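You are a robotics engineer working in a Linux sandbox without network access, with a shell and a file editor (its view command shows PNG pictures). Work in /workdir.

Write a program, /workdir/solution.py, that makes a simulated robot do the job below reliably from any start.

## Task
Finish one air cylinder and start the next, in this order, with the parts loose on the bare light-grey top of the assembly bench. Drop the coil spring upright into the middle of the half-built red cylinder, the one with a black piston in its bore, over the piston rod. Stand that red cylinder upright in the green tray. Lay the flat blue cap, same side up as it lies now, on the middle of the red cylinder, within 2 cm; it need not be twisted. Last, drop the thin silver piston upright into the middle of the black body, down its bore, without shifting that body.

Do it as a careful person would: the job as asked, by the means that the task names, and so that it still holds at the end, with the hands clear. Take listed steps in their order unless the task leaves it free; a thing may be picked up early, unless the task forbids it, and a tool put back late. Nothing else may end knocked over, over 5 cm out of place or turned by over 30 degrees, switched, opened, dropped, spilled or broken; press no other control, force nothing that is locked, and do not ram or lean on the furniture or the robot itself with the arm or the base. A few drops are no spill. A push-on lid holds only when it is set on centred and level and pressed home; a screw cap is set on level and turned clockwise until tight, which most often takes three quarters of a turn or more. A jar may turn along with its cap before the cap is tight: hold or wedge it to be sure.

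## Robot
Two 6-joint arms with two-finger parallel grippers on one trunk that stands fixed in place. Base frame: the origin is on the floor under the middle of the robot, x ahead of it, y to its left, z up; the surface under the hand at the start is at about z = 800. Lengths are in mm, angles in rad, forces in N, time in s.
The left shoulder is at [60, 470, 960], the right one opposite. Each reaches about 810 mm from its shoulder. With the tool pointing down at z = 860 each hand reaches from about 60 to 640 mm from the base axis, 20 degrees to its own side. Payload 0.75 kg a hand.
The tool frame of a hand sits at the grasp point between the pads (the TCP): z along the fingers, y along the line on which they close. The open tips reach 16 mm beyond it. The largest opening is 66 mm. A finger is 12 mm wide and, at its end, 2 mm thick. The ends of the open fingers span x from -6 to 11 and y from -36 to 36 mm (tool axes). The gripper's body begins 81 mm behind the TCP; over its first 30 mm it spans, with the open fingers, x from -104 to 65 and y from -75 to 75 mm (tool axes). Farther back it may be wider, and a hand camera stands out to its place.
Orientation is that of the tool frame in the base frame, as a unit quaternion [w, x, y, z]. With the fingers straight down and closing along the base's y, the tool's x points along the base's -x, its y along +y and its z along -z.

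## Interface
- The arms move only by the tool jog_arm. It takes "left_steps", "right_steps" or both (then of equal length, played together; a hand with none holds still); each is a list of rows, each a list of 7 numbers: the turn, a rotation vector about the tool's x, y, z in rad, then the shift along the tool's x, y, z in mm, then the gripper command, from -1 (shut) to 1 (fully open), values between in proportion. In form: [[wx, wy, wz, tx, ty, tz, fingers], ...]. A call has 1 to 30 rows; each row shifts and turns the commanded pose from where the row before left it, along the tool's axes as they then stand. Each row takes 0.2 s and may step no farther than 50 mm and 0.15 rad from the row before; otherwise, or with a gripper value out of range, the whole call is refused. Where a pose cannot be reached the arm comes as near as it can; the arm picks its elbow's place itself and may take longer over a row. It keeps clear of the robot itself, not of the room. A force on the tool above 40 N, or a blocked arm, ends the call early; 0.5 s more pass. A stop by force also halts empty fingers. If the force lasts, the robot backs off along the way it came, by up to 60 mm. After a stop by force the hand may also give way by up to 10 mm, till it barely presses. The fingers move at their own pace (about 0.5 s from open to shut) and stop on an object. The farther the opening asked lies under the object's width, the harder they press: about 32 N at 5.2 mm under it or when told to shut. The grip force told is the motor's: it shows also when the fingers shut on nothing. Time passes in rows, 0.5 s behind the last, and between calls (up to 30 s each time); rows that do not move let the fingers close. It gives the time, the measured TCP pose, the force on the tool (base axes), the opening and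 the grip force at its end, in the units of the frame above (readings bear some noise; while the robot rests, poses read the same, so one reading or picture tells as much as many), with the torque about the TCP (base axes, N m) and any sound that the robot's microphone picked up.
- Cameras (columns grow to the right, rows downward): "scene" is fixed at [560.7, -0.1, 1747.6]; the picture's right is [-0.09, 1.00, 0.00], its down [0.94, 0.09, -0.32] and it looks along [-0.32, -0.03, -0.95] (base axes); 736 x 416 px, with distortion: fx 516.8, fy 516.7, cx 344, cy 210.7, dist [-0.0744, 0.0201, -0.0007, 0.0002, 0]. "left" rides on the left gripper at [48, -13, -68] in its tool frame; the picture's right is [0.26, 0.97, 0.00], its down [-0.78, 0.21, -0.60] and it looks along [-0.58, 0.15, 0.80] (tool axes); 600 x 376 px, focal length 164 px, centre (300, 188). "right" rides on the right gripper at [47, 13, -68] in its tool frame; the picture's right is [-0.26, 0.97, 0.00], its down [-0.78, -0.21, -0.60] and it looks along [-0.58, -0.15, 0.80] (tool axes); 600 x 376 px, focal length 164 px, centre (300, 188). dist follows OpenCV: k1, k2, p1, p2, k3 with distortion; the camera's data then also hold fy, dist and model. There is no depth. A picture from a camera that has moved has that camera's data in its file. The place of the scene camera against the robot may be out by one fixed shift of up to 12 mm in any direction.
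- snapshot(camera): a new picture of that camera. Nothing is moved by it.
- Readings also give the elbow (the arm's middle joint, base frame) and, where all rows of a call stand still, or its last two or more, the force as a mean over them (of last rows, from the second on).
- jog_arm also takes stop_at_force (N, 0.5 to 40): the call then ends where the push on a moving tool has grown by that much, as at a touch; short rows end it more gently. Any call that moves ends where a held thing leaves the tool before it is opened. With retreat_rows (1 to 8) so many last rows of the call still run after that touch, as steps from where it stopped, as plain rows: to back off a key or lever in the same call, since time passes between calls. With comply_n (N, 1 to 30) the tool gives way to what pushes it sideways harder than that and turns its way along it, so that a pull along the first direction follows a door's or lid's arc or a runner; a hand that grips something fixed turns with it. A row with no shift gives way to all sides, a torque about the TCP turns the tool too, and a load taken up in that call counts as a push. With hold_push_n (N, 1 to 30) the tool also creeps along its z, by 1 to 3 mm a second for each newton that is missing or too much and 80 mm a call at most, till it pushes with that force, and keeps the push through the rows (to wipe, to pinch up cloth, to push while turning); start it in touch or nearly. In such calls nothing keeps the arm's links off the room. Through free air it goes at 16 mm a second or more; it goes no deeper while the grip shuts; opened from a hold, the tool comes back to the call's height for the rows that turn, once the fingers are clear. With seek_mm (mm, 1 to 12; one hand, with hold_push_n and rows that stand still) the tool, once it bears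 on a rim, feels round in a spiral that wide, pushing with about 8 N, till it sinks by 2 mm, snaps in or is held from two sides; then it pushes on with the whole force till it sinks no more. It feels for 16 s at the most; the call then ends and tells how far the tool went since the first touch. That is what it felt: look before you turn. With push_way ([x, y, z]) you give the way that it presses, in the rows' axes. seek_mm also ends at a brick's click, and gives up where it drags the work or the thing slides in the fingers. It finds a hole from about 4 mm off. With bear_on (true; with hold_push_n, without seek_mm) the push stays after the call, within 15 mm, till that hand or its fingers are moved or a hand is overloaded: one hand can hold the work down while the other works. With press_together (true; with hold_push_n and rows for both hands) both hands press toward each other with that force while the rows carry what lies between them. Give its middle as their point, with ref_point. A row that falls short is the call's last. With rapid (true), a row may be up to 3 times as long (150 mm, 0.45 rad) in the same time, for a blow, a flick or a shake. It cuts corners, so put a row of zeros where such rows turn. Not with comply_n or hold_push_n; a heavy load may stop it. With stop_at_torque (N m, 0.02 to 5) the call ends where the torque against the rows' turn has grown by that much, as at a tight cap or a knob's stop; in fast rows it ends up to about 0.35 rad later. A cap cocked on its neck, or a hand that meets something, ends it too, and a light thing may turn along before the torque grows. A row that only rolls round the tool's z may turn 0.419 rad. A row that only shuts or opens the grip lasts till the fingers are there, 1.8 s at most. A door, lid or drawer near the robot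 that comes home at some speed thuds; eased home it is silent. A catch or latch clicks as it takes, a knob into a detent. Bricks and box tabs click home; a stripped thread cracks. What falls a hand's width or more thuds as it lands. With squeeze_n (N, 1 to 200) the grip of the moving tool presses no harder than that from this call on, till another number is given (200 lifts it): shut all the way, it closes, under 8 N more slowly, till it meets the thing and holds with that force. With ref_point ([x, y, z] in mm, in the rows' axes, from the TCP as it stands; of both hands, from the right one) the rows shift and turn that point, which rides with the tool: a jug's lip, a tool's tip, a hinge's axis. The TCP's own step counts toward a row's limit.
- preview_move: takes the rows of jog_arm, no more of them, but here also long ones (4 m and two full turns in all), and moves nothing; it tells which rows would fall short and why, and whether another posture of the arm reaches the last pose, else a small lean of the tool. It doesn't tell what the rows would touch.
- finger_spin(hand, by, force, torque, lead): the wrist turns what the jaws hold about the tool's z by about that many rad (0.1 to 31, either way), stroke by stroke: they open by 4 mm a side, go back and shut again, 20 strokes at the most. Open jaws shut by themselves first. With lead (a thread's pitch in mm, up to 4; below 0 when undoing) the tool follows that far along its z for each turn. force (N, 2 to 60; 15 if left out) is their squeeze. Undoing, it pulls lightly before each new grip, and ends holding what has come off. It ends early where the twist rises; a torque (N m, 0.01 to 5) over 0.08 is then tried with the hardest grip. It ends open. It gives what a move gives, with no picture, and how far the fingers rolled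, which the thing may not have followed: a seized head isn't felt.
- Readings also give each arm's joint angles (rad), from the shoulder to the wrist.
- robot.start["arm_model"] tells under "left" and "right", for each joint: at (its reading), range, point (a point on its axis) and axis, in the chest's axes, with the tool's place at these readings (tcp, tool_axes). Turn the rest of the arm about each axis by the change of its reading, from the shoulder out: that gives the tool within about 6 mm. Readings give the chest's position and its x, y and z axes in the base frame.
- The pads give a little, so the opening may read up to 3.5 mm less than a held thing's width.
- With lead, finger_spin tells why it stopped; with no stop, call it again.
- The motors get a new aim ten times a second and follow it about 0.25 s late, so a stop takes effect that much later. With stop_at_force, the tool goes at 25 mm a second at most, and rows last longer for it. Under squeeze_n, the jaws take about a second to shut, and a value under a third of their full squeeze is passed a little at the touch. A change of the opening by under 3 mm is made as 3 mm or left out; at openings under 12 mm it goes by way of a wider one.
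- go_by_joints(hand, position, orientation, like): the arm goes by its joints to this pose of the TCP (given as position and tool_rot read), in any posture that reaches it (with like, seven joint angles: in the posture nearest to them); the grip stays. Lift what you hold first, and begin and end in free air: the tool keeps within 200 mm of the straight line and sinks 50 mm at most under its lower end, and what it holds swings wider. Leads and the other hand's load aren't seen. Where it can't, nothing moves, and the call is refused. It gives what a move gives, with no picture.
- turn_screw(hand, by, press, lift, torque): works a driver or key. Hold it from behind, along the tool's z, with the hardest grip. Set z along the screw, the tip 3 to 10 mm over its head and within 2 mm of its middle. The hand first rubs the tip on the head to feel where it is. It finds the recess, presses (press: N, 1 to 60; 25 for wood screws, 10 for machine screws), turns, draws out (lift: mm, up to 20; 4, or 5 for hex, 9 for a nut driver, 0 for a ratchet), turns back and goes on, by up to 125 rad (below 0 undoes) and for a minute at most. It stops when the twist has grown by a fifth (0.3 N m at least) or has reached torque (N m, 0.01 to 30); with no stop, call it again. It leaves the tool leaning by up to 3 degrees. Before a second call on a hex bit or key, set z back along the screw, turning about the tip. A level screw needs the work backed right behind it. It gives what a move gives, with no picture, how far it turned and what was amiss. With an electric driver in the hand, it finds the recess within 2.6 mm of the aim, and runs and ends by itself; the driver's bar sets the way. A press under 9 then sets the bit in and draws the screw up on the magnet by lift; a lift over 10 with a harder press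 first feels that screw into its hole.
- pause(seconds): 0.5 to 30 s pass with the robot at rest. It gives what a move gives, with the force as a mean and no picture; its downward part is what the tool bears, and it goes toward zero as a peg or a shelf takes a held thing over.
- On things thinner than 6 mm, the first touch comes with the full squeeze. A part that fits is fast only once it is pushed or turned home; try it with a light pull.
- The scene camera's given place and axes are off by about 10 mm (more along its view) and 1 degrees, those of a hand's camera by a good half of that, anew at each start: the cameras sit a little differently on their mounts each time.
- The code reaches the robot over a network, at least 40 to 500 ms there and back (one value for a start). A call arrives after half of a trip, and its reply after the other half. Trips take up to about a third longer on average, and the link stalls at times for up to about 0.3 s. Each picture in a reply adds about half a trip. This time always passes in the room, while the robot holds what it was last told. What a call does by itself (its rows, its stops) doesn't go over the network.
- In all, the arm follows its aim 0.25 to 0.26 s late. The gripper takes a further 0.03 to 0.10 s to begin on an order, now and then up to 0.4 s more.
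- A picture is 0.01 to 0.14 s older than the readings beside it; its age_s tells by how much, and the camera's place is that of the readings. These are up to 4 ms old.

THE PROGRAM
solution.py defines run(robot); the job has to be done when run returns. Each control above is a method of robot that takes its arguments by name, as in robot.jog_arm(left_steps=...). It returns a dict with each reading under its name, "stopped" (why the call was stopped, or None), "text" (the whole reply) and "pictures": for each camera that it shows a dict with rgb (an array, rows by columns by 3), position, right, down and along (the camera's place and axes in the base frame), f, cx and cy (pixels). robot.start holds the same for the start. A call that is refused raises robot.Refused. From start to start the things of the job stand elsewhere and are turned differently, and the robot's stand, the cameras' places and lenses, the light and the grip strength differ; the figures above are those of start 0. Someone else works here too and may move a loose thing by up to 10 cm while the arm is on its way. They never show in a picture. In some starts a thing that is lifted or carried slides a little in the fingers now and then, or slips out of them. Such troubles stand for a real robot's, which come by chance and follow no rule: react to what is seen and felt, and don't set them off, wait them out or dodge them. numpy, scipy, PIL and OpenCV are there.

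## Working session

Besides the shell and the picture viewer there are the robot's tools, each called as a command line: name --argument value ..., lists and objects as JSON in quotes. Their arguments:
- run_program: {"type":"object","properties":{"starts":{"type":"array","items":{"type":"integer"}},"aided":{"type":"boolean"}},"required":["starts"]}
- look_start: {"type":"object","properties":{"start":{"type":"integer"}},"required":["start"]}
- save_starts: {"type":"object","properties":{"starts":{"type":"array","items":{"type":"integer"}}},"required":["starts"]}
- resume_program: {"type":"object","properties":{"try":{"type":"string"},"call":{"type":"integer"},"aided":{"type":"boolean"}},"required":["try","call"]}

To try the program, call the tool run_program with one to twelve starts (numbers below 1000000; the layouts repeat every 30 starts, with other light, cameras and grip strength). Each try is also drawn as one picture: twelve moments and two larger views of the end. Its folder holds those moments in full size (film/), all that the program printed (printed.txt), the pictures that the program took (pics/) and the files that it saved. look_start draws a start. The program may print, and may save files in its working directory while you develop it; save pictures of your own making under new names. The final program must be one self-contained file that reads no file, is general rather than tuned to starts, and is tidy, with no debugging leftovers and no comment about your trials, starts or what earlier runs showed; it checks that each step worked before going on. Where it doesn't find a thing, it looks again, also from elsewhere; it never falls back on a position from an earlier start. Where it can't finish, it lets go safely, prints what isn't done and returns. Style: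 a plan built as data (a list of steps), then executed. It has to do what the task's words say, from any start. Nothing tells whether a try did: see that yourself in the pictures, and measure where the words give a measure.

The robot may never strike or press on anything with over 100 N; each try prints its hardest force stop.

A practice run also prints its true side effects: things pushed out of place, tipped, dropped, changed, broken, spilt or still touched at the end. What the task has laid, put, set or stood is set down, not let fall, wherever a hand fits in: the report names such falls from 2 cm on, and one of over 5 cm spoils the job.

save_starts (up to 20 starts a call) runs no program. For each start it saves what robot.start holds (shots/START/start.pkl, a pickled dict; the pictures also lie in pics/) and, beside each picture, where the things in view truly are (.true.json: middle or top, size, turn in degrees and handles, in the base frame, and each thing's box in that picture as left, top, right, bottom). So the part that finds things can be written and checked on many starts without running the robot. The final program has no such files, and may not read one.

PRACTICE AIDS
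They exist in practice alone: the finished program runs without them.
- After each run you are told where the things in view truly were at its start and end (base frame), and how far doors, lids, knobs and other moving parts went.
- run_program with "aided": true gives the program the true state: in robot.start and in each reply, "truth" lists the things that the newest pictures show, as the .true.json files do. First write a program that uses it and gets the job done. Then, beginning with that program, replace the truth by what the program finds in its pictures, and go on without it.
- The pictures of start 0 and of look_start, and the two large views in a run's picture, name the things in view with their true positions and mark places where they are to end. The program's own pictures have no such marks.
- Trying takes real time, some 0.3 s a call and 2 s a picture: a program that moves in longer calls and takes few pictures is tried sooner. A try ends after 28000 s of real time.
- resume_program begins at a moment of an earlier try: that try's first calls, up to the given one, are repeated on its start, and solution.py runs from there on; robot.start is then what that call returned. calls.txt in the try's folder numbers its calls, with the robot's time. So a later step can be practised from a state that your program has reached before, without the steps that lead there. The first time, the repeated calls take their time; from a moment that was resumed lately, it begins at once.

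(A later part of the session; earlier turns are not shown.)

```bash
cd /workdir/dev && ls . src && cat b.sh && wc -l src/* && cat src/a_head.py src/b_arm.py
```

```text
.:
D.pkl
a.png
an.py
arm.py
b.sh
base.py
c1.py
cal.py
calls.py
d1.py
d2.py
d3.py
d4.py
data.py
dims.py
e1.py
e2.py
ed.py
f1.py
f2.py
gaps.py
geo.py
hook.py
j1.py
k1.py
k2.py
kin.py
load.py
m0.png
m1.png
m2.png
m3.png
m4.png
mont.py
notes.py
old
p1.py
p2.py
p3.py
plot.py
reach.py
rings.py
s1.py
s2.py
s3.py
s4.py
s5.py
s6.py
show.py
sn.py
snaps.py
src
t1.py
t2.py
t3.py
t4.py
t5.py
t6.py
t7.py
tab.py
z1.py
zoom.py

src:
a_head.py
b_arm.py
c_vision.py
d_find.py
d_small.py
e_world.py
f_plan.py
g_job.py
#!/bin/bash
cd /workdir/dev; cat src/*.py hook.py > ../solution.py; python -c "import ast;ast.parse(open('/workdir/solution.py').read())"
   54 src/a_head.py
  216 src/b_arm.py
  150 src/c_vision.py
   91 src/d_find.py
  104 src/d_small.py
  159 src/e_world.py
   90 src/f_plan.py
  222 src/g_job.py
 1086 total
"""Finish one air cylinder and start the next."""
from collections import namedtuple

import cv2
import numpy as np
from scipy import ndimage
from scipy.optimize import least_squares
from scipy.spatial.transform import Rotation

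# sink: how far the part's foot goes below the target's top; play: how far off it may be before that.
Step = namedtuple("Step", "words part target sink play")
PLAN = [
    Step("drop the coil spring into the red cylinder", "spring", "red", sink=5.0, play=1.0),
    Step("stand the red cylinder in the green tray", "red", "tray", sink=2.0, play=5.0),
    Step("lay the blue cap on the red cylinder", "cap", "red", sink=3.0, play=1.5),
    Step("drop the thin piston into the black body", "piston", "black", sink=8.0, play=0.6),
]

# width: what the fingers read on it; depth: how far below its top they end; opening: before they shut.
Part = namedtuple("Part", "height radius width depth opening", defaults=(None,) * 3)
PARTS = {
    "spring": Part(14.0, 7.5, width=13.9, depth=5.0, opening=28.0),
    "piston": Part(21.0, 8.0, width=6.4, depth=7.0, opening=26.0),
    "red": Part(25.0, 20.0, width=39.0, depth=11.0, opening=54.0),
    "cap": Part(8.0, 20.0, width=38.6, depth=4.5, opening=54.0),
    "black": Part(22.0, 20.0),
}
TRAY_SIZE, TRAY_FLOOR, TRAY_HEIGHT = np.array([215.0, 84.0]), 3.0, 14.0
BENCH = 800.0
UP = np.array([0.0, 0.0, 1.0])


class Trouble(Exception):
    """An attempt went wrong; the step may be tried again."""


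def turn_z(angle):
    c, s, zero = np.cos(angle), np.sin(angle), np.zeros_like(angle)
    return np.stack([c, -s, zero, s, c, zero, zero, zero, zero + 1], -1).reshape(np.shape(angle) + (3, 3))


def turn_y(angle):
    c, s, zero = np.cos(angle), np.sin(angle), np.zeros_like(angle)
    return np.stack([c, zero, s, zero, zero + 1, zero, -s, zero, c], -1).reshape(np.shape(angle) + (3, 3))


def length(v):
    return np.linalg.norm(v, axis=-1)


def unit(v):
    return v / np.maximum(length(v), 1e-9)[..., None]


# ---------------------------------------------------------------- the arms

UPPER_ARM = np.array([59.55, 0.0, 300.0])
FOREARM = 300.0
HAND = 199.8                              # wrist to TCP
TIP = np.array([2.5, 0.0, 16.0])          # middle between the finger ends, tool frame
REACH = 590.0                             # shoulder to wrist, short of a straight elbow
FULL_OPENING = 66.0

# What is calibrated for each arm: joint zeros, shift and twist of the hand, sag of the pitch joints.
ZEROS, SHIFT, TWIST, SAG = slice(0, 6), slice(6, 9), slice(9, 12), slice(12, 15)
ERROR_SPREAD = np.array([0.012] * 3 + [0.04] * 3 + [1.0] * 3 + [0.007] * 3 + [0.015] * 3)


def picture_axes(picture):
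    left, _, right = np.linalg.svd(np.array([picture["right"], picture["down"], picture["along"]]).T)
    return left @ right


class Arm:
    """One arm. A pose is (x, y, z, turn, lean): the place of the fingertips, the heading of the
    camera's side of the hand against the line from the shoulder, and the fingers' lean that way."""

    def __init__(self, robot, side):
        self.robot, self.side = robot, side
        self.sign = s = -1.0 if side == "left" else 1.0
        self.shoulder = np.array([60.0, -470.0 * s, 960.0])
        self.errors = np.zeros(len(ERROR_SPREAD))
        self.opening = FULL_OPENING
        self.read(robot.pause(seconds=1.0))
        (tcp, axes), picture = self.forward(self.joints), self.snapshot()
        self.given_mount = axes.T @ (picture["position"] - tcp), axes.T @ picture_axes(picture)
        self.mount_error = np.zeros(6)
        self.aim = None
        self.swing = 0.0                  # the way in which the waist's friction is taken up

    def snapshot(self):
        return self.robot.snapshot(camera=self.side)["pictures"][self.side]

    def forward(self, q):
        """TCP and tool axes at the joint angles q (one set or many)."""
        q = np.moveaxis(q, -1, 0)
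        upper = turn_z(self.sign * q[0]) @ turn_y(q[1])
        fore = upper @ turn_y(q[2])
        axes = fore @ turn_z(self.sign * q[3]) @ turn_y(q[4]) @ turn_z(self.sign * q[5])
        return self.shoulder + upper @ UPPER_ARM + FOREARM * fore[..., 2] + HAND * axes[..., 2], axes

    def inverse(self, tcp, axes):
        """Joint angles for a TCP pose, elbow up."""
        wrist = tcp - HAND * axes[:, 2] - self.shoulder
        a, b, c = length(UPPER_ARM), FOREARM, min(length(wrist), 603.0)
        bend = np.arctan2(UPPER_ARM[0], UPPER_ARM[2])
        waist = np.arctan2(wrist[1], wrist[0])
        shoulder = np.arctan2(length(wrist[:2]), wrist[2]) - np.arccos((a * a + c * c - b * b) / (2 * a * c)) - bend
        elbow = np.pi - np.arccos((a * a + b * b - c * c) / (2 * a * b)) + bend
        m = (turn_z(waist) @ turn_y(shoulder + elbow)).T @ axes
        return np.array([self.sign * waist, shoulder, elbow, self.sign * np.arctan2(m[1, 2], m[0, 2]),
                         np.arccos(np.clip(m[2, 2], -1, 1)), self.sign * np.arctan2(m[2, 1], -m[2, 0])])

    def misreading(self, q, errors):
        """True joint angles minus the read ones."""
        out = length((self.forward(q)[0] - self.shoulder)[..., :2])
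        pitch = q[..., 1] + q[..., 2]
        load = np.stack([out / 500 - 1, np.sin(pitch) - 1, np.sin(pitch + q[..., 4]) - 0.4], -1)
        offset = np.zeros_like(q) + errors[ZEROS]
        offset[..., [1, 2, 4]] += errors[SAG] * load
        return offset

    def tool(self, q=None, errors=None):
        """True place of the fingertips and true tool axes at the read joint angles."""
        q = self.joints if q is None else q
        errors = self.errors if errors is None else errors
        tcp, axes = self.forward(q + self.misreading(q, errors))
        return tcp + axes @ (TIP + errors[SHIFT]), axes @ Rotation.from_rotvec(errors[TWIST]).as_matrix()

    def mount(self, error=None):
        """Place and axes of the hand's camera, seen from the fingertips in tool axes."""
        error = self.mount_error if error is None else error
        place, axes = self.given_mount
        return place + error[:3] - TIP, axes @ Rotation.from_rotvec(error[3:]).as_matrix()

    def camera(self, q, errors=None):
        tip, axes = self.tool(q, errors)
        place, turn = self.mount()
        return tip + axes @ place, axes @ turn

    def bearing(self, point):
        return np.arctan2(point[1] - self.shoulder[1], point[0] - self.shoulder[0])

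    def axes_at(self, pose):
        return turn_z(self.bearing(pose) - self.sign * pose[3]) @ turn_y(-pose[4]) @ np.diag([1.0, -1.0, -1.0])

    def backed_off(self, pose, up, back):
        """The pose, raised and drawn back against the hand's heading."""
        heading = turn_z(self.bearing(pose) - self.sign * pose[3])[:, 0]
        return np.r_[pose[:3] + up * UP - back * heading, pose[3:]]

    def wrist_at(self, pose):
        """The wrist's place, seen from the shoulder."""
        return pose[:3] - self.axes_at(pose) @ (TIP + [0, 0, HAND]) - self.shoulder

    def within_reach(self, pose):
        """The pose, drawn in level toward the shoulder where it lies too far out."""
        wrist = self.wrist_at(pose)
        excess = length(wrist[:2]) - np.sqrt(max(REACH ** 2 - wrist[2] ** 2, 0.0))
        return np.r_[pose[:2] - max(excess, 0.0) * unit(wrist[:2]), pose[2:]]

    def joints_for(self, pose):
        """What the joints read when the hand truly has this pose."""
        axes = self.axes_at(pose) @ Rotation.from_rotvec(-self.errors[TWIST]).as_matrix()
        true = self.inverse(pose[:3] - axes @ (TIP + self.errors[SHIFT]), axes)
        return true - self.misreading(true - self.errors[ZEROS], self.errors)

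    @property
    def pose(self):
        tip, axes = self.tool()
        heading = np.arctan2(axes[0, 1], -axes[1, 1])
        turn = self.sign * (self.bearing(tip) - heading) % (2 * np.pi)
        return np.r_[tip, turn, np.arcsin(axes[2, 0])]

    def read(self, reply):
        w, x, y, z = reply[self.side + "_tool_rot"]
        self.joints = self.inverse(np.array(reply[self.side + "_position"]), Rotation.from_quat([x, y, z, w]).as_matrix())
        self.width = reply[self.side + "_gripper_width"]

    def lag(self, q, motion):
        """How far weight and friction keep the joints from their aim while they move like that."""
        out = length((self.forward(q)[0] - self.shoulder)[:2]) / 485
        weight = np.array([0, 22 * out, 8, 0, -2, 0])
        friction = np.array([2.5, 17 * out, 7.5, 3, 4, 3.5])
        return (weight - friction * np.tanh(motion / 0.001)) / 1000

    def take_aim(self):
        """Make the commanded pose, which rows count from, a known one."""
        self.aim = tcp, axes = self.forward(self.joints - self.lag(self.joints, 0.0))
        x, y, z, w = Rotation.from_matrix(axes).as_quat().tolist()
        self.read(self.robot.go_by_joints(hand=self.side, position=tcp.tolist(), orientation=[w, x, y, z]))

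    def send(self, aims, **options):
        """Play a list of commanded TCP poses."""
        rows = []
        tcp, axes = self.aim
        for goal, goal_axes in aims:
            turn = Rotation.from_matrix(axes.T @ goal_axes).as_rotvec()
            count = int(max(length(goal - tcp) / 49, length(turn) / 0.148)) + 1
            shift = (goal - tcp) / count
            for _ in range(count):
                rows.append(np.r_[turn / count, axes.T @ shift, 2 * self.opening / FULL_OPENING - 1].tolist())
                tcp, axes = tcp + shift, axes @ Rotation.from_rotvec(turn / count).as_matrix()
        self.aim = None
        for first in range(0, len(rows), 30):
            reply = self.robot.jog_arm(**{self.side + "_steps": rows[first:first + 30]}, **options)
            self.read(reply)
            if reply["stopped"] or "out of reach" in reply["text"]:
                raise Trouble(f"the {self.side} arm stopped: {reply['stopped'] or 'out of reach'}")
        self.aim = tcp, axes

    def travel(self, *poses, step=35.0, sinking=False):
        """Go through the poses along straight lines, leading the joints by their lag.

        Ends at rest, or with the joints set to go on sinking."""
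        if self.aim is None:
            self.take_aim()
        path = [self.pose]
        for pose in poses:
            start, change = path[-1], np.asarray(pose, float) - path[-1]
            count = int(max(length(change[:3]) / step, length(change[3:]) / 0.12)) + 1
            path += [start + change * k / count for k in range(1, count + 1)]
        joints = np.array([self.joints] + [self.joints_for(self.within_reach(pose)) for pose in path[1:]])
        motion = np.diff(joints, axis=0)
        aims = [q - self.lag(q, m) for q, m in zip(joints, [motion[0], *motion])]
        aims += [aims[-1], joints[-1] - self.lag(joints[-1], sinking * np.array([0, 1, 1, 0, -1, 0]))]
        self.swing = 0.0
        self.send([self.forward(q) for q in aims])

    def come_down(self, pose):
        """Arrive at a pose from a little above it, ready to go on sinking."""
        outward = np.r_[turn_z(self.bearing(pose))[:, 0], 0, 0]
        self.take_aim()
        self.travel(pose + 2 * outward + [0, 0, 10, 0, 0], pose + 0.5 * outward, sinking=True)

    def lower(self, goal, pace=1.0):
        """Sink the fingertips to the goal in short steps that also work off the sideways error.

        The steps stay steep, so that no pitch joint has to reverse through its friction. Ends early
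        where the hand comes to rest on something. Returns what is left to go."""
        outward = turn_z(self.bearing(goal))
        give = 0.013 * length((goal - self.shoulder)[:2])
        slack = np.inf
        while True:
            gap = outward.T @ (goal - self.tool()[0])
            note("gap", gap)
            behind = -gap[2] - self.aim[0][2]
            slack = min(slack, behind)
            if gap[2] > -0.4 or behind > slack + give:
                return outward @ gap
            down = np.clip(-gap[2], 0.7, pace)
            across = 0.7 * gap[1] * (abs(gap[1]) > 0.2)
            if abs(gap[1]) > 0.35:
                across += 0.65 * (np.sign(across) - self.swing)
                self.swing = np.sign(across)
            out = np.clip(0.7 * gap[0] + 0.03 * max(-gap[2] - 3, 0), -0.4 * down, 0.12 * down + 0.4 * max(gap[0] - 0.7, 0))
            self.send([(self.aim[0] + outward @ [out, across, -down], self.aim[1])])

    def set_opening(self, opening, **options):
        if self.aim is None:
            self.take_aim()
        self.opening = float(np.clip(opening, 0.0, FULL_OPENING))
        self.send([self.aim], **options)

    def rise(self, height):
        pose = self.pose
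        if pose[2] < height - 5:
            self.travel(np.r_[pose[:2], height, pose[3:]], step=20.0)
```

```bash
cd /workdir/dev && cat src/f_plan.py src/g_job.py; cat hook.py; cat ed.py
```

```text
# ---------------------------------------------------------------- choosing how the hand stands

LEANS, TURNS = np.arange(0.15, 0.81, 0.05), np.arange(0.2, 3.4, 0.1)
STANDOFF = 35.0, 45.0     # how far up and back the hand first looks at a thing
WORST_STRAIN = 14.0


def hand_points(opening):
    """Outermost points of the fingers and the gripper's body, seen from the fingertips."""
    half = opening / 2
    points = [(x, half + y, z) for y, z, xs in ((2, 0, (-5, 5)), (6, -10, (-8, 7)), (10, -20, (-12, 9)), (19, -40, (-18, 14))) for x in xs]
    points += [(-106, 25, -97), (-70, 25, -97), (-30, 75, -97), (30, 75, -97), (65, 30, -84), (80, 30, -115)]
    return np.array([np.multiply(point, [1, side, 1]) for point in points for side in (-1, 1)])


def room(bench, arm, pose, opening, ignored=()):
    """The least distance between the hand at a pose and what stands on and around the bench."""
    points = pose[:3] + hand_points(opening) @ arm.axes_at(pose).T
    x, y, z = points.T
    obstacles = [(x - 198, 850), (length((points - arm.shoulder)[:, :2]) - 85, 1200),      # the robot's platform and shoulder
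                 (bench.far - x, 832), (bench.far + 60 - x, 960), (bench.left + 70 - y, 1000),
                 (60 - length(points - pose[:3]), BENCH)]
    for name, mark in bench.marks.items():
        if name == "tray":
            obstacles.append((np.abs(beyond_tray(points - mark.top, mark.heading) + 2) - 3, BENCH + TRAY_HEIGHT - 3))
        elif name not in ignored:
            obstacles.append((length((points - mark.top)[:, :2]) - PARTS[name].radius, mark.top[2]))
    return min(np.maximum(beside, z - top).min() for beside, top in obstacles)


def strain(bench, arm, pose, opening, ignored=()):
    """How ill a pose suits the arm, its camera and the room around the hand."""
    reach = length(arm.wrist_at(pose + [0, 0, 20, 0, 0]))
    if reach > REACH:
        return np.inf
    q = arm.joints_for(pose)
    if q[1] > 1.2 or q[2] > 3.0 or q[4] > 2.1 or abs(q[5]) > 2.95:
        return np.inf
    gap = min(room(bench, arm, place, opening, ignored) for place in (pose, arm.backed_off(pose, *STANDOFF)))
    return 8 * (pose[4] - 0.33) ** 2 + 0.4 * abs(pose[3] - 0.35) + (max(reach - 550, 0) / 20) ** 2 + (max(8 - gap, 0) / 4) ** 2


def best_turn(bench, arm, tips, lean, opening, ignored):
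    """The least strain with the fingertips at a place, and the turn that has it."""
    return min((strain(bench, arm, np.r_[tips, turn, lean], opening, ignored), turn) for turn in TURNS)


def free_spot(bench):
    """A clear place on the bench that both arms reach well."""
    spots = bench.grid(45, 15)
    cost = np.max([length(spots - arm.shoulder) for arm in bench.arms], 0)
    for name, mark in bench.marks.items():
        gap = beyond_tray(spots - mark.top, mark.heading) if name == "tray" else length((spots - mark.top)[:, :2]) - PARTS[name].radius
        cost += 10 * np.maximum(60 - gap, 0)
    return spots[cost.argmin()]


# Where a part is set down: so far from the top of the thing that it goes on; on the bare bench, at that place.
Seat = namedtuple("Seat", "strain on offset turn")


def best_seat(bench, arm, step, lean, direct=True):
    """The best place for the step's part: on its target, or else on the bench for another go."""
    part, places = PARTS[step.part], [(6.0, None, free_spot(bench))]
    if direct:
        along = turn_z(bench.marks[step.target].heading)[:, 0]
        places += [(abs(shift) / 50, step.target, shift * along) for shift in ((0, -25, 25, -50, 50) if step.target == "tray" else (0,))]
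    seats = []
    for extra, on, offset in places:
        tips = (bench.marks[on].top if on else 0) + offset + (part.height - part.depth) * UP
        cost, turn = best_turn(bench, arm, tips, lean, part.width + 10, (step.part, on))
        seats.append(Seat(cost + extra, on, offset, turn))
    return min(seats, key=lambda seat: seat.strain)


def best_grip(bench, step):
    """The arm, turn and lean with which to take the step's part; the lean is kept till it is set down."""
    part, ways = PARTS[step.part], []
    tips = bench.marks[step.part].top - part.depth * UP
    for arm in bench.arms:
        for lean in LEANS:
            cost, turn = best_turn(bench, arm, tips, lean, part.opening, (step.part,))
            if cost < WORST_STRAIN:
                ways.append((cost + best_seat(bench, arm, step, lean).strain, arm, turn, lean))
    if not ways:
        raise Trouble(f"no hand gets at the {step.part} part")
    note("grip", min(ways, key=lambda way: way[0])[0])
    return min(ways, key=lambda way: way[0])[1:]


# ---------------------------------------------------------------- doing the job

HIGH = 1040.0             # fingertips at this height pass over all that stands around the bench
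LOOKOUT = 925.0           # their height for a wide view
CLEAR = BENCH + 41.0      # what hangs lowest passes over the parts at this height
ATTEMPTS = 8

Load = namedtuple("Load", "name foot axis lean")      # a held part; its foot and axis in the tool's frame


class Job:
    def __init__(self, robot):
        self.arms = [Arm(robot, side) for side in ("left", "right")]
        self.bench = Bench(self.arms)
        self.arm = None           # the arm that is over the bench
        self.load = None

    def park(self, arm):
        arm.rise(HIGH + 20)
        arm.travel((260, -420 * arm.sign, HIGH + 20, 0.6, 0.2))

    def safe_height(self):
        return CLEAR + (PARTS[self.load.name].height - PARTS[self.load.name].depth if self.load else 5.0)

    def go(self, arm, pose):
        """Move an arm to a pose, over all that is on the bench; the other arm makes room first."""
        if arm is not self.arm:
            if self.arm:
                self.park(self.arm)
            self.arm = arm
            arm.travel(np.r_[pose[:2], HIGH, pose[3:]])
        arm.rise(self.safe_height())
        arm.travel(np.r_[pose[:2], max(pose[2], self.safe_height()), pose[3:]], step=25.0 if self.load else 35.0)

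    def look_from(self, arm, pose, wanted=None):
        self.go(arm, np.array(pose, float))
        return self.bench.look(arm, wanted)

    def survey(self):
        """Measure the bench, calibrate both arms and their cameras, and find the things."""
        bench, (left, right) = self.bench, self.arms
        for arm in self.arms:
            self.park(arm)
        note("survey")
        views = [self.look_from(left, pose) for pose in ((300, 130, HIGH, 0.9, 0.3), (420, 130, HIGH, 0.6, 0.45))]
        bench.measure_outline(views)
        front, back, ys = bench.near + 50, bench.far - 160, np.linspace(bench.left - 120, -340, 4)
        for arm, (outer, inner) in ((left, ys[:2]), (right, ys[:1:-1])):
            for pose in ((front, outer, LOOKOUT, 0.9, 0.4), (back, outer, LOOKOUT, 0.6, 0.65),
                         (back, inner, LOOKOUT, 0.5, 0.6), (front, inner, LOOKOUT, 1.7, 0.45)):
                views.append(self.look_from(arm, pose))
            if not calibrate_mount([view for view in views if view.arm is arm]):
                raise Trouble(f"the {arm.side} camera does not show its fingers")
        for _ in range(2):
            bench.marks, bench.sightings = {}, []
            bench.measure_outline(views)
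            for name in DRUMS:
                bench.locate(name, views)
        for name in ("tray", *SMALL):
            bench.locate(name, views)

    def lookouts(self):
        """Poses from which the bench can be searched; a held part stays low and upright."""
        height, lean = (self.safe_height(), self.load.lean) if self.load else (LOOKOUT - 25, 0.45)
        return [(arm, pose) for arm in ([self.arm] if self.load else self.arms) for spot in self.bench.grid(20, 60) for turn in (0.3, 1.2, 2.1)
                if strain(self.bench, arm, pose := np.r_[spot[:2], height, turn, lean], arm.opening) < 3]

    def find(self, name, view=None):
        """Find a thing anew: in the given picture, or else by looking over the bench, from its last place outward."""
        bench, views = self.bench, [view] if view else []
        last = bench.marks.pop(name, None)
        if views and bench.locate(name, views):
            return
        note("search")
        cells, lookouts, shown = bench.grid(10, 20), self.lookouts(), []
        chance = 1 / (1 + (length(cells - last.top) / 110) ** 4) if last else np.ones(len(cells))
        for arm, pose in lookouts:
            place, axes = arm.camera(arm.joints_for(pose))
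            right, down, along = ((cells - place) @ axes).T
            inside = (np.abs(right) < 1.4 * along) & (-0.95 * along < down) & (down < -0.3 * along) & (length(cells - place) < 300)
            shown.append(inside * (1.0 if arm is self.arm else 0.5))
        for _ in range(12 * bool(lookouts)):
            best = np.argmax(shown @ chance)
            views.append(self.look_from(*lookouts[best]))
            if bench.locate(name, views[-3:]):
                return
            chance, shown[best] = np.where(shown[best], 0.15, 1.0) * chance, np.zeros(len(cells))
        raise Trouble(f"the {name} part is nowhere to be seen")

    def see(self, name):
        """The top of a thing, from a new picture."""
        view = self.bench.look(self.arm, name)
        if name not in view.tops:
            self.find(name, view)
            raise Trouble(f"the {name} part was not at its place")
        return view.tops[name]

    def grip(self, name, foot, lean):
        """Shut the fingers on a part that stands upright with its foot at that place."""
        self.arm.set_opening(0)
        tip, axes = self.arm.tool()
        self.load = Load(name, (foot - tip) @ axes * [1, 0, 1], UP @ axes, lean)
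        note("load", tuple(self.load))
        self.check_load()

    def check_load(self):
        name = self.load.name
        if abs(self.arm.width - PARTS[name].width) > 2.5:
            self.load = None
            self.arm.set_opening(PARTS[name].opening)
            raise Trouble(f"the {name} part is not in the fingers")

    def pick(self, step):
        name, part = step.part, PARTS[step.part]
        arm, turn, lean = best_grip(self.bench, step)
        note("pick", name, arm.side, turn, lean)
        note(name + "0")
        arm.opening = part.opening
        self.go(arm, arm.backed_off(np.r_[self.bench.marks[name].top, turn, lean], *STANDOFF))
        top = self.see(name)
        self.go(arm, np.r_[top + 25 * UP, turn, lean])
        arm.come_down(np.r_[top + 15 * UP, turn, lean])
        note(name + "2")
        arm.lower(self.see(name) + 5 * UP, pace=2.0)
        note(name + "3")
        top = self.see(name)
        arm.lower(top - part.depth * UP, pace=1.5)
        self.bench.marks[name] = Mark(name, top)
        self.grip(name, top - part.height * UP, lean)
        del self.bench.marks[name]
        note(name + "4"); self.bench.look(arm)
        arm.rise(self.safe_height())
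        note(name + "5"); self.bench.look(arm)
        self.check_load()

    def set_down(self, step, seat):
        """Carry the load to its seat, line it up, lower it and let go. Returns where the seat was seen."""
        arm, load = self.arm, self.load
        play, sink = (step.play, step.sink) if seat.on else (8.0, 2.0)

        def pose(height):
            stance = np.r_[base + seat.offset + height * UP, seat.turn, load.lean]
            return stance - np.r_[arm.axes_at(stance) @ load.foot, 0, 0]

        def tips(height):
            return base + seat.offset + height * UP - arm.tool()[1] @ load.foot

        base = self.bench.marks[seat.on].top if seat.on else np.zeros(3)
        note("seat", tuple(seat))
        self.go(arm, arm.backed_off(pose(-20), *STANDOFF))
        note(load.name + "6")
        base = self.see(seat.on) if seat.on else base
        self.go(arm, pose(22))
        for _ in range(5):
            self.check_load()
            arm.come_down(pose(15))
            for height in (9, 3):
                arm.lower(tips(height), pace=1.0 if play < 3 else 2.0)
                note(load.name + ("7" if height == 9 else "8"))
                base = self.bench.look(arm).tops.get(seat.on, base)
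            note("gate", tips(3) - arm.tool()[0])
            if length((tips(3) - arm.tool()[0])[:2]) < play:
                break
            play += 0.1
        else:
            raise Trouble(f"the {load.name} part does not line up")
        gap = arm.lower(tips(-sink))
        note("end", gap)
        note(load.name + "9"); self.bench.look(arm)
        self.check_load()
        arm.set_opening(arm.width + 9)
        self.load = None
        arm.travel(pose(30), step=12.0)
        arm.set_opening(FULL_OPENING)
        return base + seat.offset

    def verify(self, step, place):
        """Check from above that the part has ended where it should."""
        bench, name = self.bench, step.part
        note(name + "A")
        if name in SMALL:
            bench.marks[step.target] = Mark(step.target, place)
            view = bench.look(self.arm)
            return step.target in view.tops and shows_in_bore(view, name, view.tops[step.target])
        bench.marks[name] = Mark(name, place + (PARTS[name].height - 2 * (step.target in DRUMS)) * UP)
        top = bench.look(self.arm).tops.get(name)
        return top is not None and length((top - place)[:2]) < 10

    def attempt(self, step):
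        """Take the step's part toward its target. Tells whether it has arrived."""
        for name in (step.target,) if self.load else (step.target, step.part):
            if name not in self.bench.marks:
                self.find(name)
        if not self.load:
            self.pick(step)
        seat = best_seat(self.bench, self.arm, step, self.load.lean)
        place = self.set_down(step, seat)
        if not seat.on:
            self.bench.marks[step.part] = Mark(step.part, place + PARTS[step.part].height * UP)
            return False
        if not self.verify(step, place):
            raise Trouble(f"the {step.part} part does not sit as it should")
        return True

    def carry_out(self, step):
        for _ in range(ATTEMPTS):
            try:
                if self.load:
                    self.check_load()
                if self.attempt(step):
                    return
            except Trouble as trouble:
                print(f"Trying again to {step.words}: {trouble}.")
        raise Trouble("too many attempts")


def run(robot):
    job = Job(robot)
    job.survey()
    for step in PLAN:
        job.carry_out(step)
    job.park(job.arm)


import pickle as _pickle, traceback as _tb, time as _time
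_LOG = []
def note(*a):
    _LOG.append(('note',) + a)
class _Rec:
    def __init__(s, r):
        s._r = r; s.start = r.start; s.Refused = r.Refused; s.truth = {}; s._t(r.start)
        _LOG.append(('start', {}, r.start))
    def _t(s, o):
        s.truth.update({t['name']: t for t in o.get('truth', []) if 'centre' in t})
    def __getattr__(s, n):
        def f(**k):
            o = getattr(s._r, n)(**k); s._t(o)
            _LOG.append((n, k, o if n == 'snapshot' else {a: b for a, b in o.items() if a != 'truth'}))
            return o
        return f
_run = run
def run(robot):
    np.set_printoptions(precision=2, suppress=True, linewidth=170)
    try:
        _run(_Rec(robot))
    except Exception:
        print(_tb.format_exc())
    print('calls', len([e for e in _LOG if e[0] != 'note']), 'pics', len([e for e in _LOG if e[0] == 'snapshot']), 'cpu %.0f' % _time.process_time())
    _pickle.dump(_LOG, open('log.pkl', 'wb'))
def sub(p,*pairs):
    p='/workdir/dev/src/'+p;s=open(p).read()
    for a,b in zip(pairs[::2],pairs[1::2]):
        assert s.count(a)==1,(p,a,s.count(a))
        s=s.replace(a,b)
    open(p,'w').write(s)
def between(p,a,b,new):
    p='/workdir/dev/src/'+p;s=open(p).read();i=s.index(a);j=s.index(b,i) if b else len(s)
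    open(p,'w').write(s[:i]+new+s[j:])
```

```bash
cd /workdir/dev && cat src/c_vision.py src/d_find.py
```

```text
# ---------------------------------------------------------------- pictures

def sample(image, pixels, order=1, outside=0.0):
    return ndimage.map_coordinates(image, [pixels[..., 1], pixels[..., 0]], order=order, cval=outside)


def grown(mask, margin):
    return cv2.dilate(mask.astype(np.uint8), cv2.getStructuringElement(cv2.MORPH_ELLIPSE, (2 * margin + 1,) * 2))


class Lens:
    """A pinhole camera at a place, with its right, down and forward axes as columns."""

    def __init__(self, picture, place, axes):
        self.f, self.centre = picture["f"], np.array([picture["cx"], picture["cy"]]) - 0.5
        self.place, self.axes = place, axes

    def pixels(self, points):
        seen = (points - self.place) @ self.axes
        return self.f * seen[..., :2] / np.maximum(seen[..., 2:], 1.0) + self.centre

    def rays(self, pixels):
        flat = (np.asarray(pixels) - self.centre) / self.f
        return unit(np.concatenate([flat, np.ones_like(flat[..., :1])], -1) @ self.axes.T)

    def on_level(self, pixels, height):
        rays = self.rays(pixels)
        return self.place + rays * (height - self.place[2]) / np.minimum(rays[..., 2:], -0.01)

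    def edges(self, points, along, outward):
        """Pixels of points on edges, and the edges' outward normals in the picture."""
        pixels = self.pixels(points)
        normals = unit(self.pixels(points + 0.1 * along) - pixels)[..., ::-1] * [1, -1]
        side = np.sum(normals * (self.pixels(points + 0.1 * outward) - pixels), -1)
        return pixels, normals * np.sign(side)[..., None]


def find_edges(image, hidden, pixels, normals, span):
    """The steepest rise of brightness along each normal: its pixel, and whether it is in view and is an edge."""
    steps = np.arange(-span - 1, span + 1.01, 0.25)
    lines = pixels[:, None] + steps[:, None] * normals[:, None]
    visible = sample(hidden, lines, 0, 1).max(1) == 0
    profile = sample(image, lines)
    slope = 4 * ndimage.gaussian_filter1d(profile, 2.5, order=1, mode="nearest")
    rows, peak = np.arange(len(pixels)), slope[:, 4:-4].argmax(1) + 4
    before, at, after = (slope[rows, peak + k] for k in (-1, 0, 1))
    found = visible & (at > before) & (at >= after) & (at > 0.12 * profile[rows, peak] + 0.002)
    offset = steps[peak] + np.clip(0.125 * (before - after) / (before - 2 * at + after - 1e-9), -0.25, 0.25)
    return pixels + offset[:, None] * normals, visible, found


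def fit_outline(image, hidden, outline, start, spread, spans):
    """Adjust a dark shape till its outline lies on the picture's edges.

    outline(values) gives the outline's pixels and outward normals. Returns the values, the share
    of the outline that is in view, and the share of that which lies on an edge."""
    values = np.array(start, float)
    prior = np.diag(1.0 / np.square(spread))
    for span in spans:
        pixels, normals = outline(values)
        edges, visible, found = find_edges(image, hidden, pixels, normals, span)
        slope = np.stack([np.sum((outline(values + d)[0] - pixels) * normals, 1) for d in 1e-5 * np.eye(len(values))], 1) / 1e-5
        gap, move = np.sum((edges - pixels) * normals, 1), np.zeros(len(values))
        for scale in (span, span / 2, span / 4, span / 4):
            weighted = slope.T * found / (1 + ((gap - slope @ move) / scale) ** 2)
            move = np.linalg.solve(weighted @ slope + prior, weighted @ gap + prior @ (start - values))
        values += move
    matched = found & (np.abs(gap - slope @ move) < 0.7)
    return values, visible.mean(), matched.sum() / max(visible.sum(), 1)


def drum_outline(lens, top, radius, depth, count=72):
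    """Outline of an upright drum with the middle of its top face at the given place."""
    toward = lens.place - top
    half = np.arccos(min(radius / max(length(toward[:2]), 1e-6), 1.0))
    angles = np.linspace(-np.pi, np.pi, count, endpoint=False) + np.pi / count
    outward = turn_z(angles + np.arctan2(toward[1], toward[0]))[..., 0]
    points = top + radius * outward - depth * np.outer(np.abs(angles) < half, UP)
    return lens.edges(points, np.cross(UP, outward), outward)


# A finger, seen from the middle of its end (y outward): its edges that show against the bench,
# as (from, to, outward), and the corners of two blocks that cover all of it.
FINGER_EDGES = (((-3.5, 0, 0), (3.5, 0, 0), (0, -1, 1)),
                ((-6.26, 0.38, -4), (-18.5, 3.76, -40), (-1, -1, 0)),
                ((5.57, 3.53, -3), (10.4, 12.7, -25), (1, 0, 1)))
FINGER_BLOCKS = ([(-5, 0, 0), (5, 0, 0), (-5, 2.3, 0), (5, 2.3, 0), (17.5, 5, -57), (17.5, 26, -57), (-29, 6, -70), (-29, 26, -70)],
                 [(x, y, z) for y in (4, 27) for x, z in ((18, -55), (27, -63), (30, -70), (29, -77), (18, -88), (-25, -88), (-25, -60))])


def finger_outline(lens, width):
    share = np.linspace(0, 1, 14)[:, None]
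    rows = []
    for side in (-1, 1):
        for edge in FINGER_EDGES:
            start, end, outward = np.array(edge) * [1, side, 1]
            rows.append(np.broadcast_arrays(start + share * (end - start) + [0, side * width / 2, 0], unit(end - start), outward))
    return lens.edges(*np.concatenate(rows, 1))


class View:
    """A picture of a hand's camera, with the state of the arm that took it."""

    def __init__(self, arm, picture):
        self.arm, self.picture, self.width = arm, picture, arm.width
        self.rgb = picture["rgb"].astype(np.float32) / 255
        place, turn = arm.given_mount
        axes = picture_axes(picture) @ turn.T
        self.joints = arm.inverse(picture["position"] - axes @ place, axes)

    def lens(self):
        return Lens(self.picture, *self.arm.camera(self.joints))

    def fingers(self, margin=2):
        """Mask of the pixels that the fingers cover."""
        lens, mask = Lens(self.picture, *self.arm.mount()), np.zeros(self.rgb.shape[:2], np.uint8)
        for side in (-1, 1):
            for block in FINGER_BLOCKS:
                corners = lens.pixels((np.array(block) + [0, self.width / 2, 0]) * [1, side, 1])
                cv2.fillConvexPoly(mask, cv2.convexHull(np.rint(corners).astype(np.int32)), 1)
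        mask[-45:] = 1
        return grown(mask, margin)

    def coloured(self, name):
        r, g, b = np.moveaxis(cv2.blur(self.rgb, (3, 3)), -1, 0)
        if name == "red":
            return (r > 1.5 * g) & (r > 1.3 * b) & (r > 0.15)
        if name == "cap":
            return (b > 2.0 * r) & (b > 1.35 * g) & (b > 0.25)
        if name == "tray":
            return (g * g > 1.3 * r * b) & (g > 1.15 * r) & (g > 0.95 * b) & (g > 0.12)
        return np.maximum(r, b) < 0.55 * np.percentile(g[:160], 75)


def calibrate_mount(views):
    """Find where the camera truly sits on the hand, from the open fingers. Tells whether it did."""
    arm, picture, width = views[0].arm, views[0].picture, views[0].width
    grey = np.max([view.rgb.mean(2) for view in views], 0)
    smooth = np.clip(cv2.GaussianBlur(grey, (0, 0), 1.5), 0.2, 0.45)
    place, axes = arm.mount(np.zeros(6))
    shifts = np.stack(np.meshgrid(*[np.arange(-21, 21.1, 1.5)] * 3), -1).reshape(-1, 1, 3)
    pixels, normals = finger_outline(Lens(picture, place + shifts, axes), width)
    best = (sample(smooth, pixels + 2 * normals, 0) - sample(smooth, pixels - 2 * normals, 0)).sum(1).argmax()
    arm.mount_error, _, matched = fit_outline(
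        grey ** 2.2, np.zeros(grey.shape, np.uint8), lambda error: finger_outline(Lens(picture, *arm.mount(error)), width),
        np.r_[shifts[best, 0], 0, 0, 0], [20.0] * 3 + [0.02] * 3, (4, 2, 1.5))
    note("mount", arm.side, arm.mount_error, matched)
    return matched > 0.75


# ---------------------------------------------------------------- finding the bench, the tray and the round parts

# depth: of its widest part; tint: the mix of colours in which it is dark on bench and tray; least: the share that must match.
Drum = namedtuple("Drum", "depth tint least")
DRUMS = {"red": Drum(25.0, (-0.5, 1, 0, 0.22), 0.62), "black": Drum(22.0, (0, 1, 0, 0), 0.8), "cap": Drum(3.0, (0, 1, -0.5, 0.15), 0.62)}


def fit_drum(view, name, top, hidden, spread):
    """Fit a round part near the given place: its top, and the share of it that is in view (0 if it is not there)."""
    lens, drum = view.lens(), DRUMS[name]

    def outline(place):
        return drum_outline(lens, place, PARTS[name].radius, drum.depth)

    image = np.maximum(view.rgb @ drum.tint[:3] + drum.tint[3], 0.02) ** 1.5
    top, visible, matched = fit_outline(image, hidden, outline, top, [spread] * 3, (6, 3, 1.5, 1.5))
    pixels, normals = outline(top)
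    free = sample(hidden, pixels, 0, 1) == 0
    inside = sample(view.coloured(name), pixels - 2.5 * normals, 0)[free].sum()
    amid_red = sample(view.coloured("red"), pixels + 2.5 * normals, 0)[free].sum() if name == "black" else 0
    return top, visible if matched > drum.least and inside - amid_red > 0.65 * free.sum() else 0.0


def find_drums(view, name, floor=BENCH):
    """Tops of all things in the picture that have this part's colour, shape and size."""
    lens, hidden, part, depth = view.lens(), view.fingers(), PARTS[name], DRUMS[name].depth
    mask = cv2.morphologyEx((view.coloured(name) & (hidden == 0)).astype(np.uint8), cv2.MORPH_CLOSE, np.ones((3, 3)))
    found = []
    for contour in cv2.findContours(mask, cv2.RETR_EXTERNAL, cv2.CHAIN_APPROX_SIMPLE)[0]:
        blob = cv2.moments(cv2.convexHull(contour))
        if blob["m00"] < 80:
            continue
        top = lens.on_level([blob["m10"] / blob["m00"], blob["m01"] / blob["m00"]], floor + part.height - depth / 2) + UP * depth / 2
        area = cv2.contourArea(drum_outline(lens, top, part.radius, depth)[0].astype(np.float32))
        if length(top - lens.place) > 600 or not 0.55 * area < blob["m00"] < 1.7 * area:
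            continue
        fitted, visible = fit_drum(view, name, top, hidden, 100.0)
        if visible > 0.65 and length(fitted - top) < 0.22 * length(top - lens.place):
            found.append(fitted)
    return found


def top_view(view, image, hidden, xs, ys, height):
    """The image as seen from above on a level plane; NaN where the picture does not show it."""
    pixels = view.lens().pixels(np.stack(np.meshgrid(xs, ys, [height], indexing="ij"), -1)[:, :, 0])
    return np.where(sample(hidden, pixels, 0, 1) == 0, sample(image.astype(np.float32), pixels), np.nan)


def find_bench_edge(view, axis, way):
    """Where the plain top ends, going along an axis from the middle of the robot's workplace."""
    middle = np.array([420.0, 0.0])
    lines = [middle[k] + (way * np.arange(0, 620, 2.0) if k == axis else np.arange(-100, 101, 4.0)) for k in (0, 1)]
    hidden = view.fingers(4) | grown(view.coloured("red") | view.coloured("cap") | view.coloured("tray"), 6)
    strip = np.moveaxis(top_view(view, np.log(view.rgb[..., 0] + 0.02), hidden, *lines, BENCH), axis, 0)
    change = np.ma.masked_invalid(strip[4:] - strip[:-4])
    profile = np.where(change.count(1) >= 20, np.ma.median(change, 1).filled(0), np.nan)
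    steps = np.flatnonzero(np.abs(profile) > 0.07)
    if len(steps) and steps[0] >= 20 and np.isfinite(profile[steps[0] - 20:steps[0]]).all():
        return lines[axis][steps[0] + 4]
    return None


def beyond_tray(offsets, heading):
    """How far points lie outside a tray's outline (below 0: inside), by their offsets from its middle."""
    return np.max(np.abs(offsets[..., :2] @ turn_z(heading)[:2, :2]) - TRAY_SIZE / 2, -1)


def fit_tray(views, low, high, headings):
    """The tray that best fits the green, with its middle in a box: middle, heading, share in view, share that matches."""
    cell, border = 3.0, 44
    xs, ys = (np.arange(low[k] - cell * border, high[k] + cell * (border + 0.5), cell) for k in (0, 1))
    votes = np.zeros((len(xs), len(ys)))
    for view in views:
        hidden = view.fingers(4) | grown(view.coloured("red") | view.coloured("cap"), 6)
        near = np.hypot(*np.meshgrid(xs - view.lens().place[0], ys - view.lens().place[1], indexing="ij")) < 420
        votes += near * np.nan_to_num(top_view(view, 2.0 * view.coloured("tray") - 1, hidden, xs, ys, BENCH + TRAY_HEIGHT - 2))
    votes = np.clip(votes, -1, 1)
    offsets = cell * np.stack(np.mgrid[-border:border + 1, -border:border + 1], -1)
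    middles = np.stack(np.meshgrid(xs, ys, indexing="ij"), -1)[border:-border, border:-border]
    fits = []
    for heading in headings:
        beyond = beyond_tray(offsets, heading)
        pattern = np.clip(-beyond / 8, -1, 1) * (beyond < 16)
        pattern /= np.abs(pattern).sum()
        scores = cv2.filter2D(votes, -1, pattern)[border:-border, border:-border] - 1e-5 * length(middles - (low + high) / 2)
        i, j = np.unravel_index(scores.argmax(), scores.shape)
        fits.append((scores[i, j], heading, i, j, np.abs(votes[i:i + len(pattern), j:j + len(pattern)] * pattern).sum()))
    score, heading, i, j, visible = max(fits)
    return np.r_[middles[i, j], BENCH + TRAY_FLOOR], heading, visible, score / max(visible, 1e-6)
```

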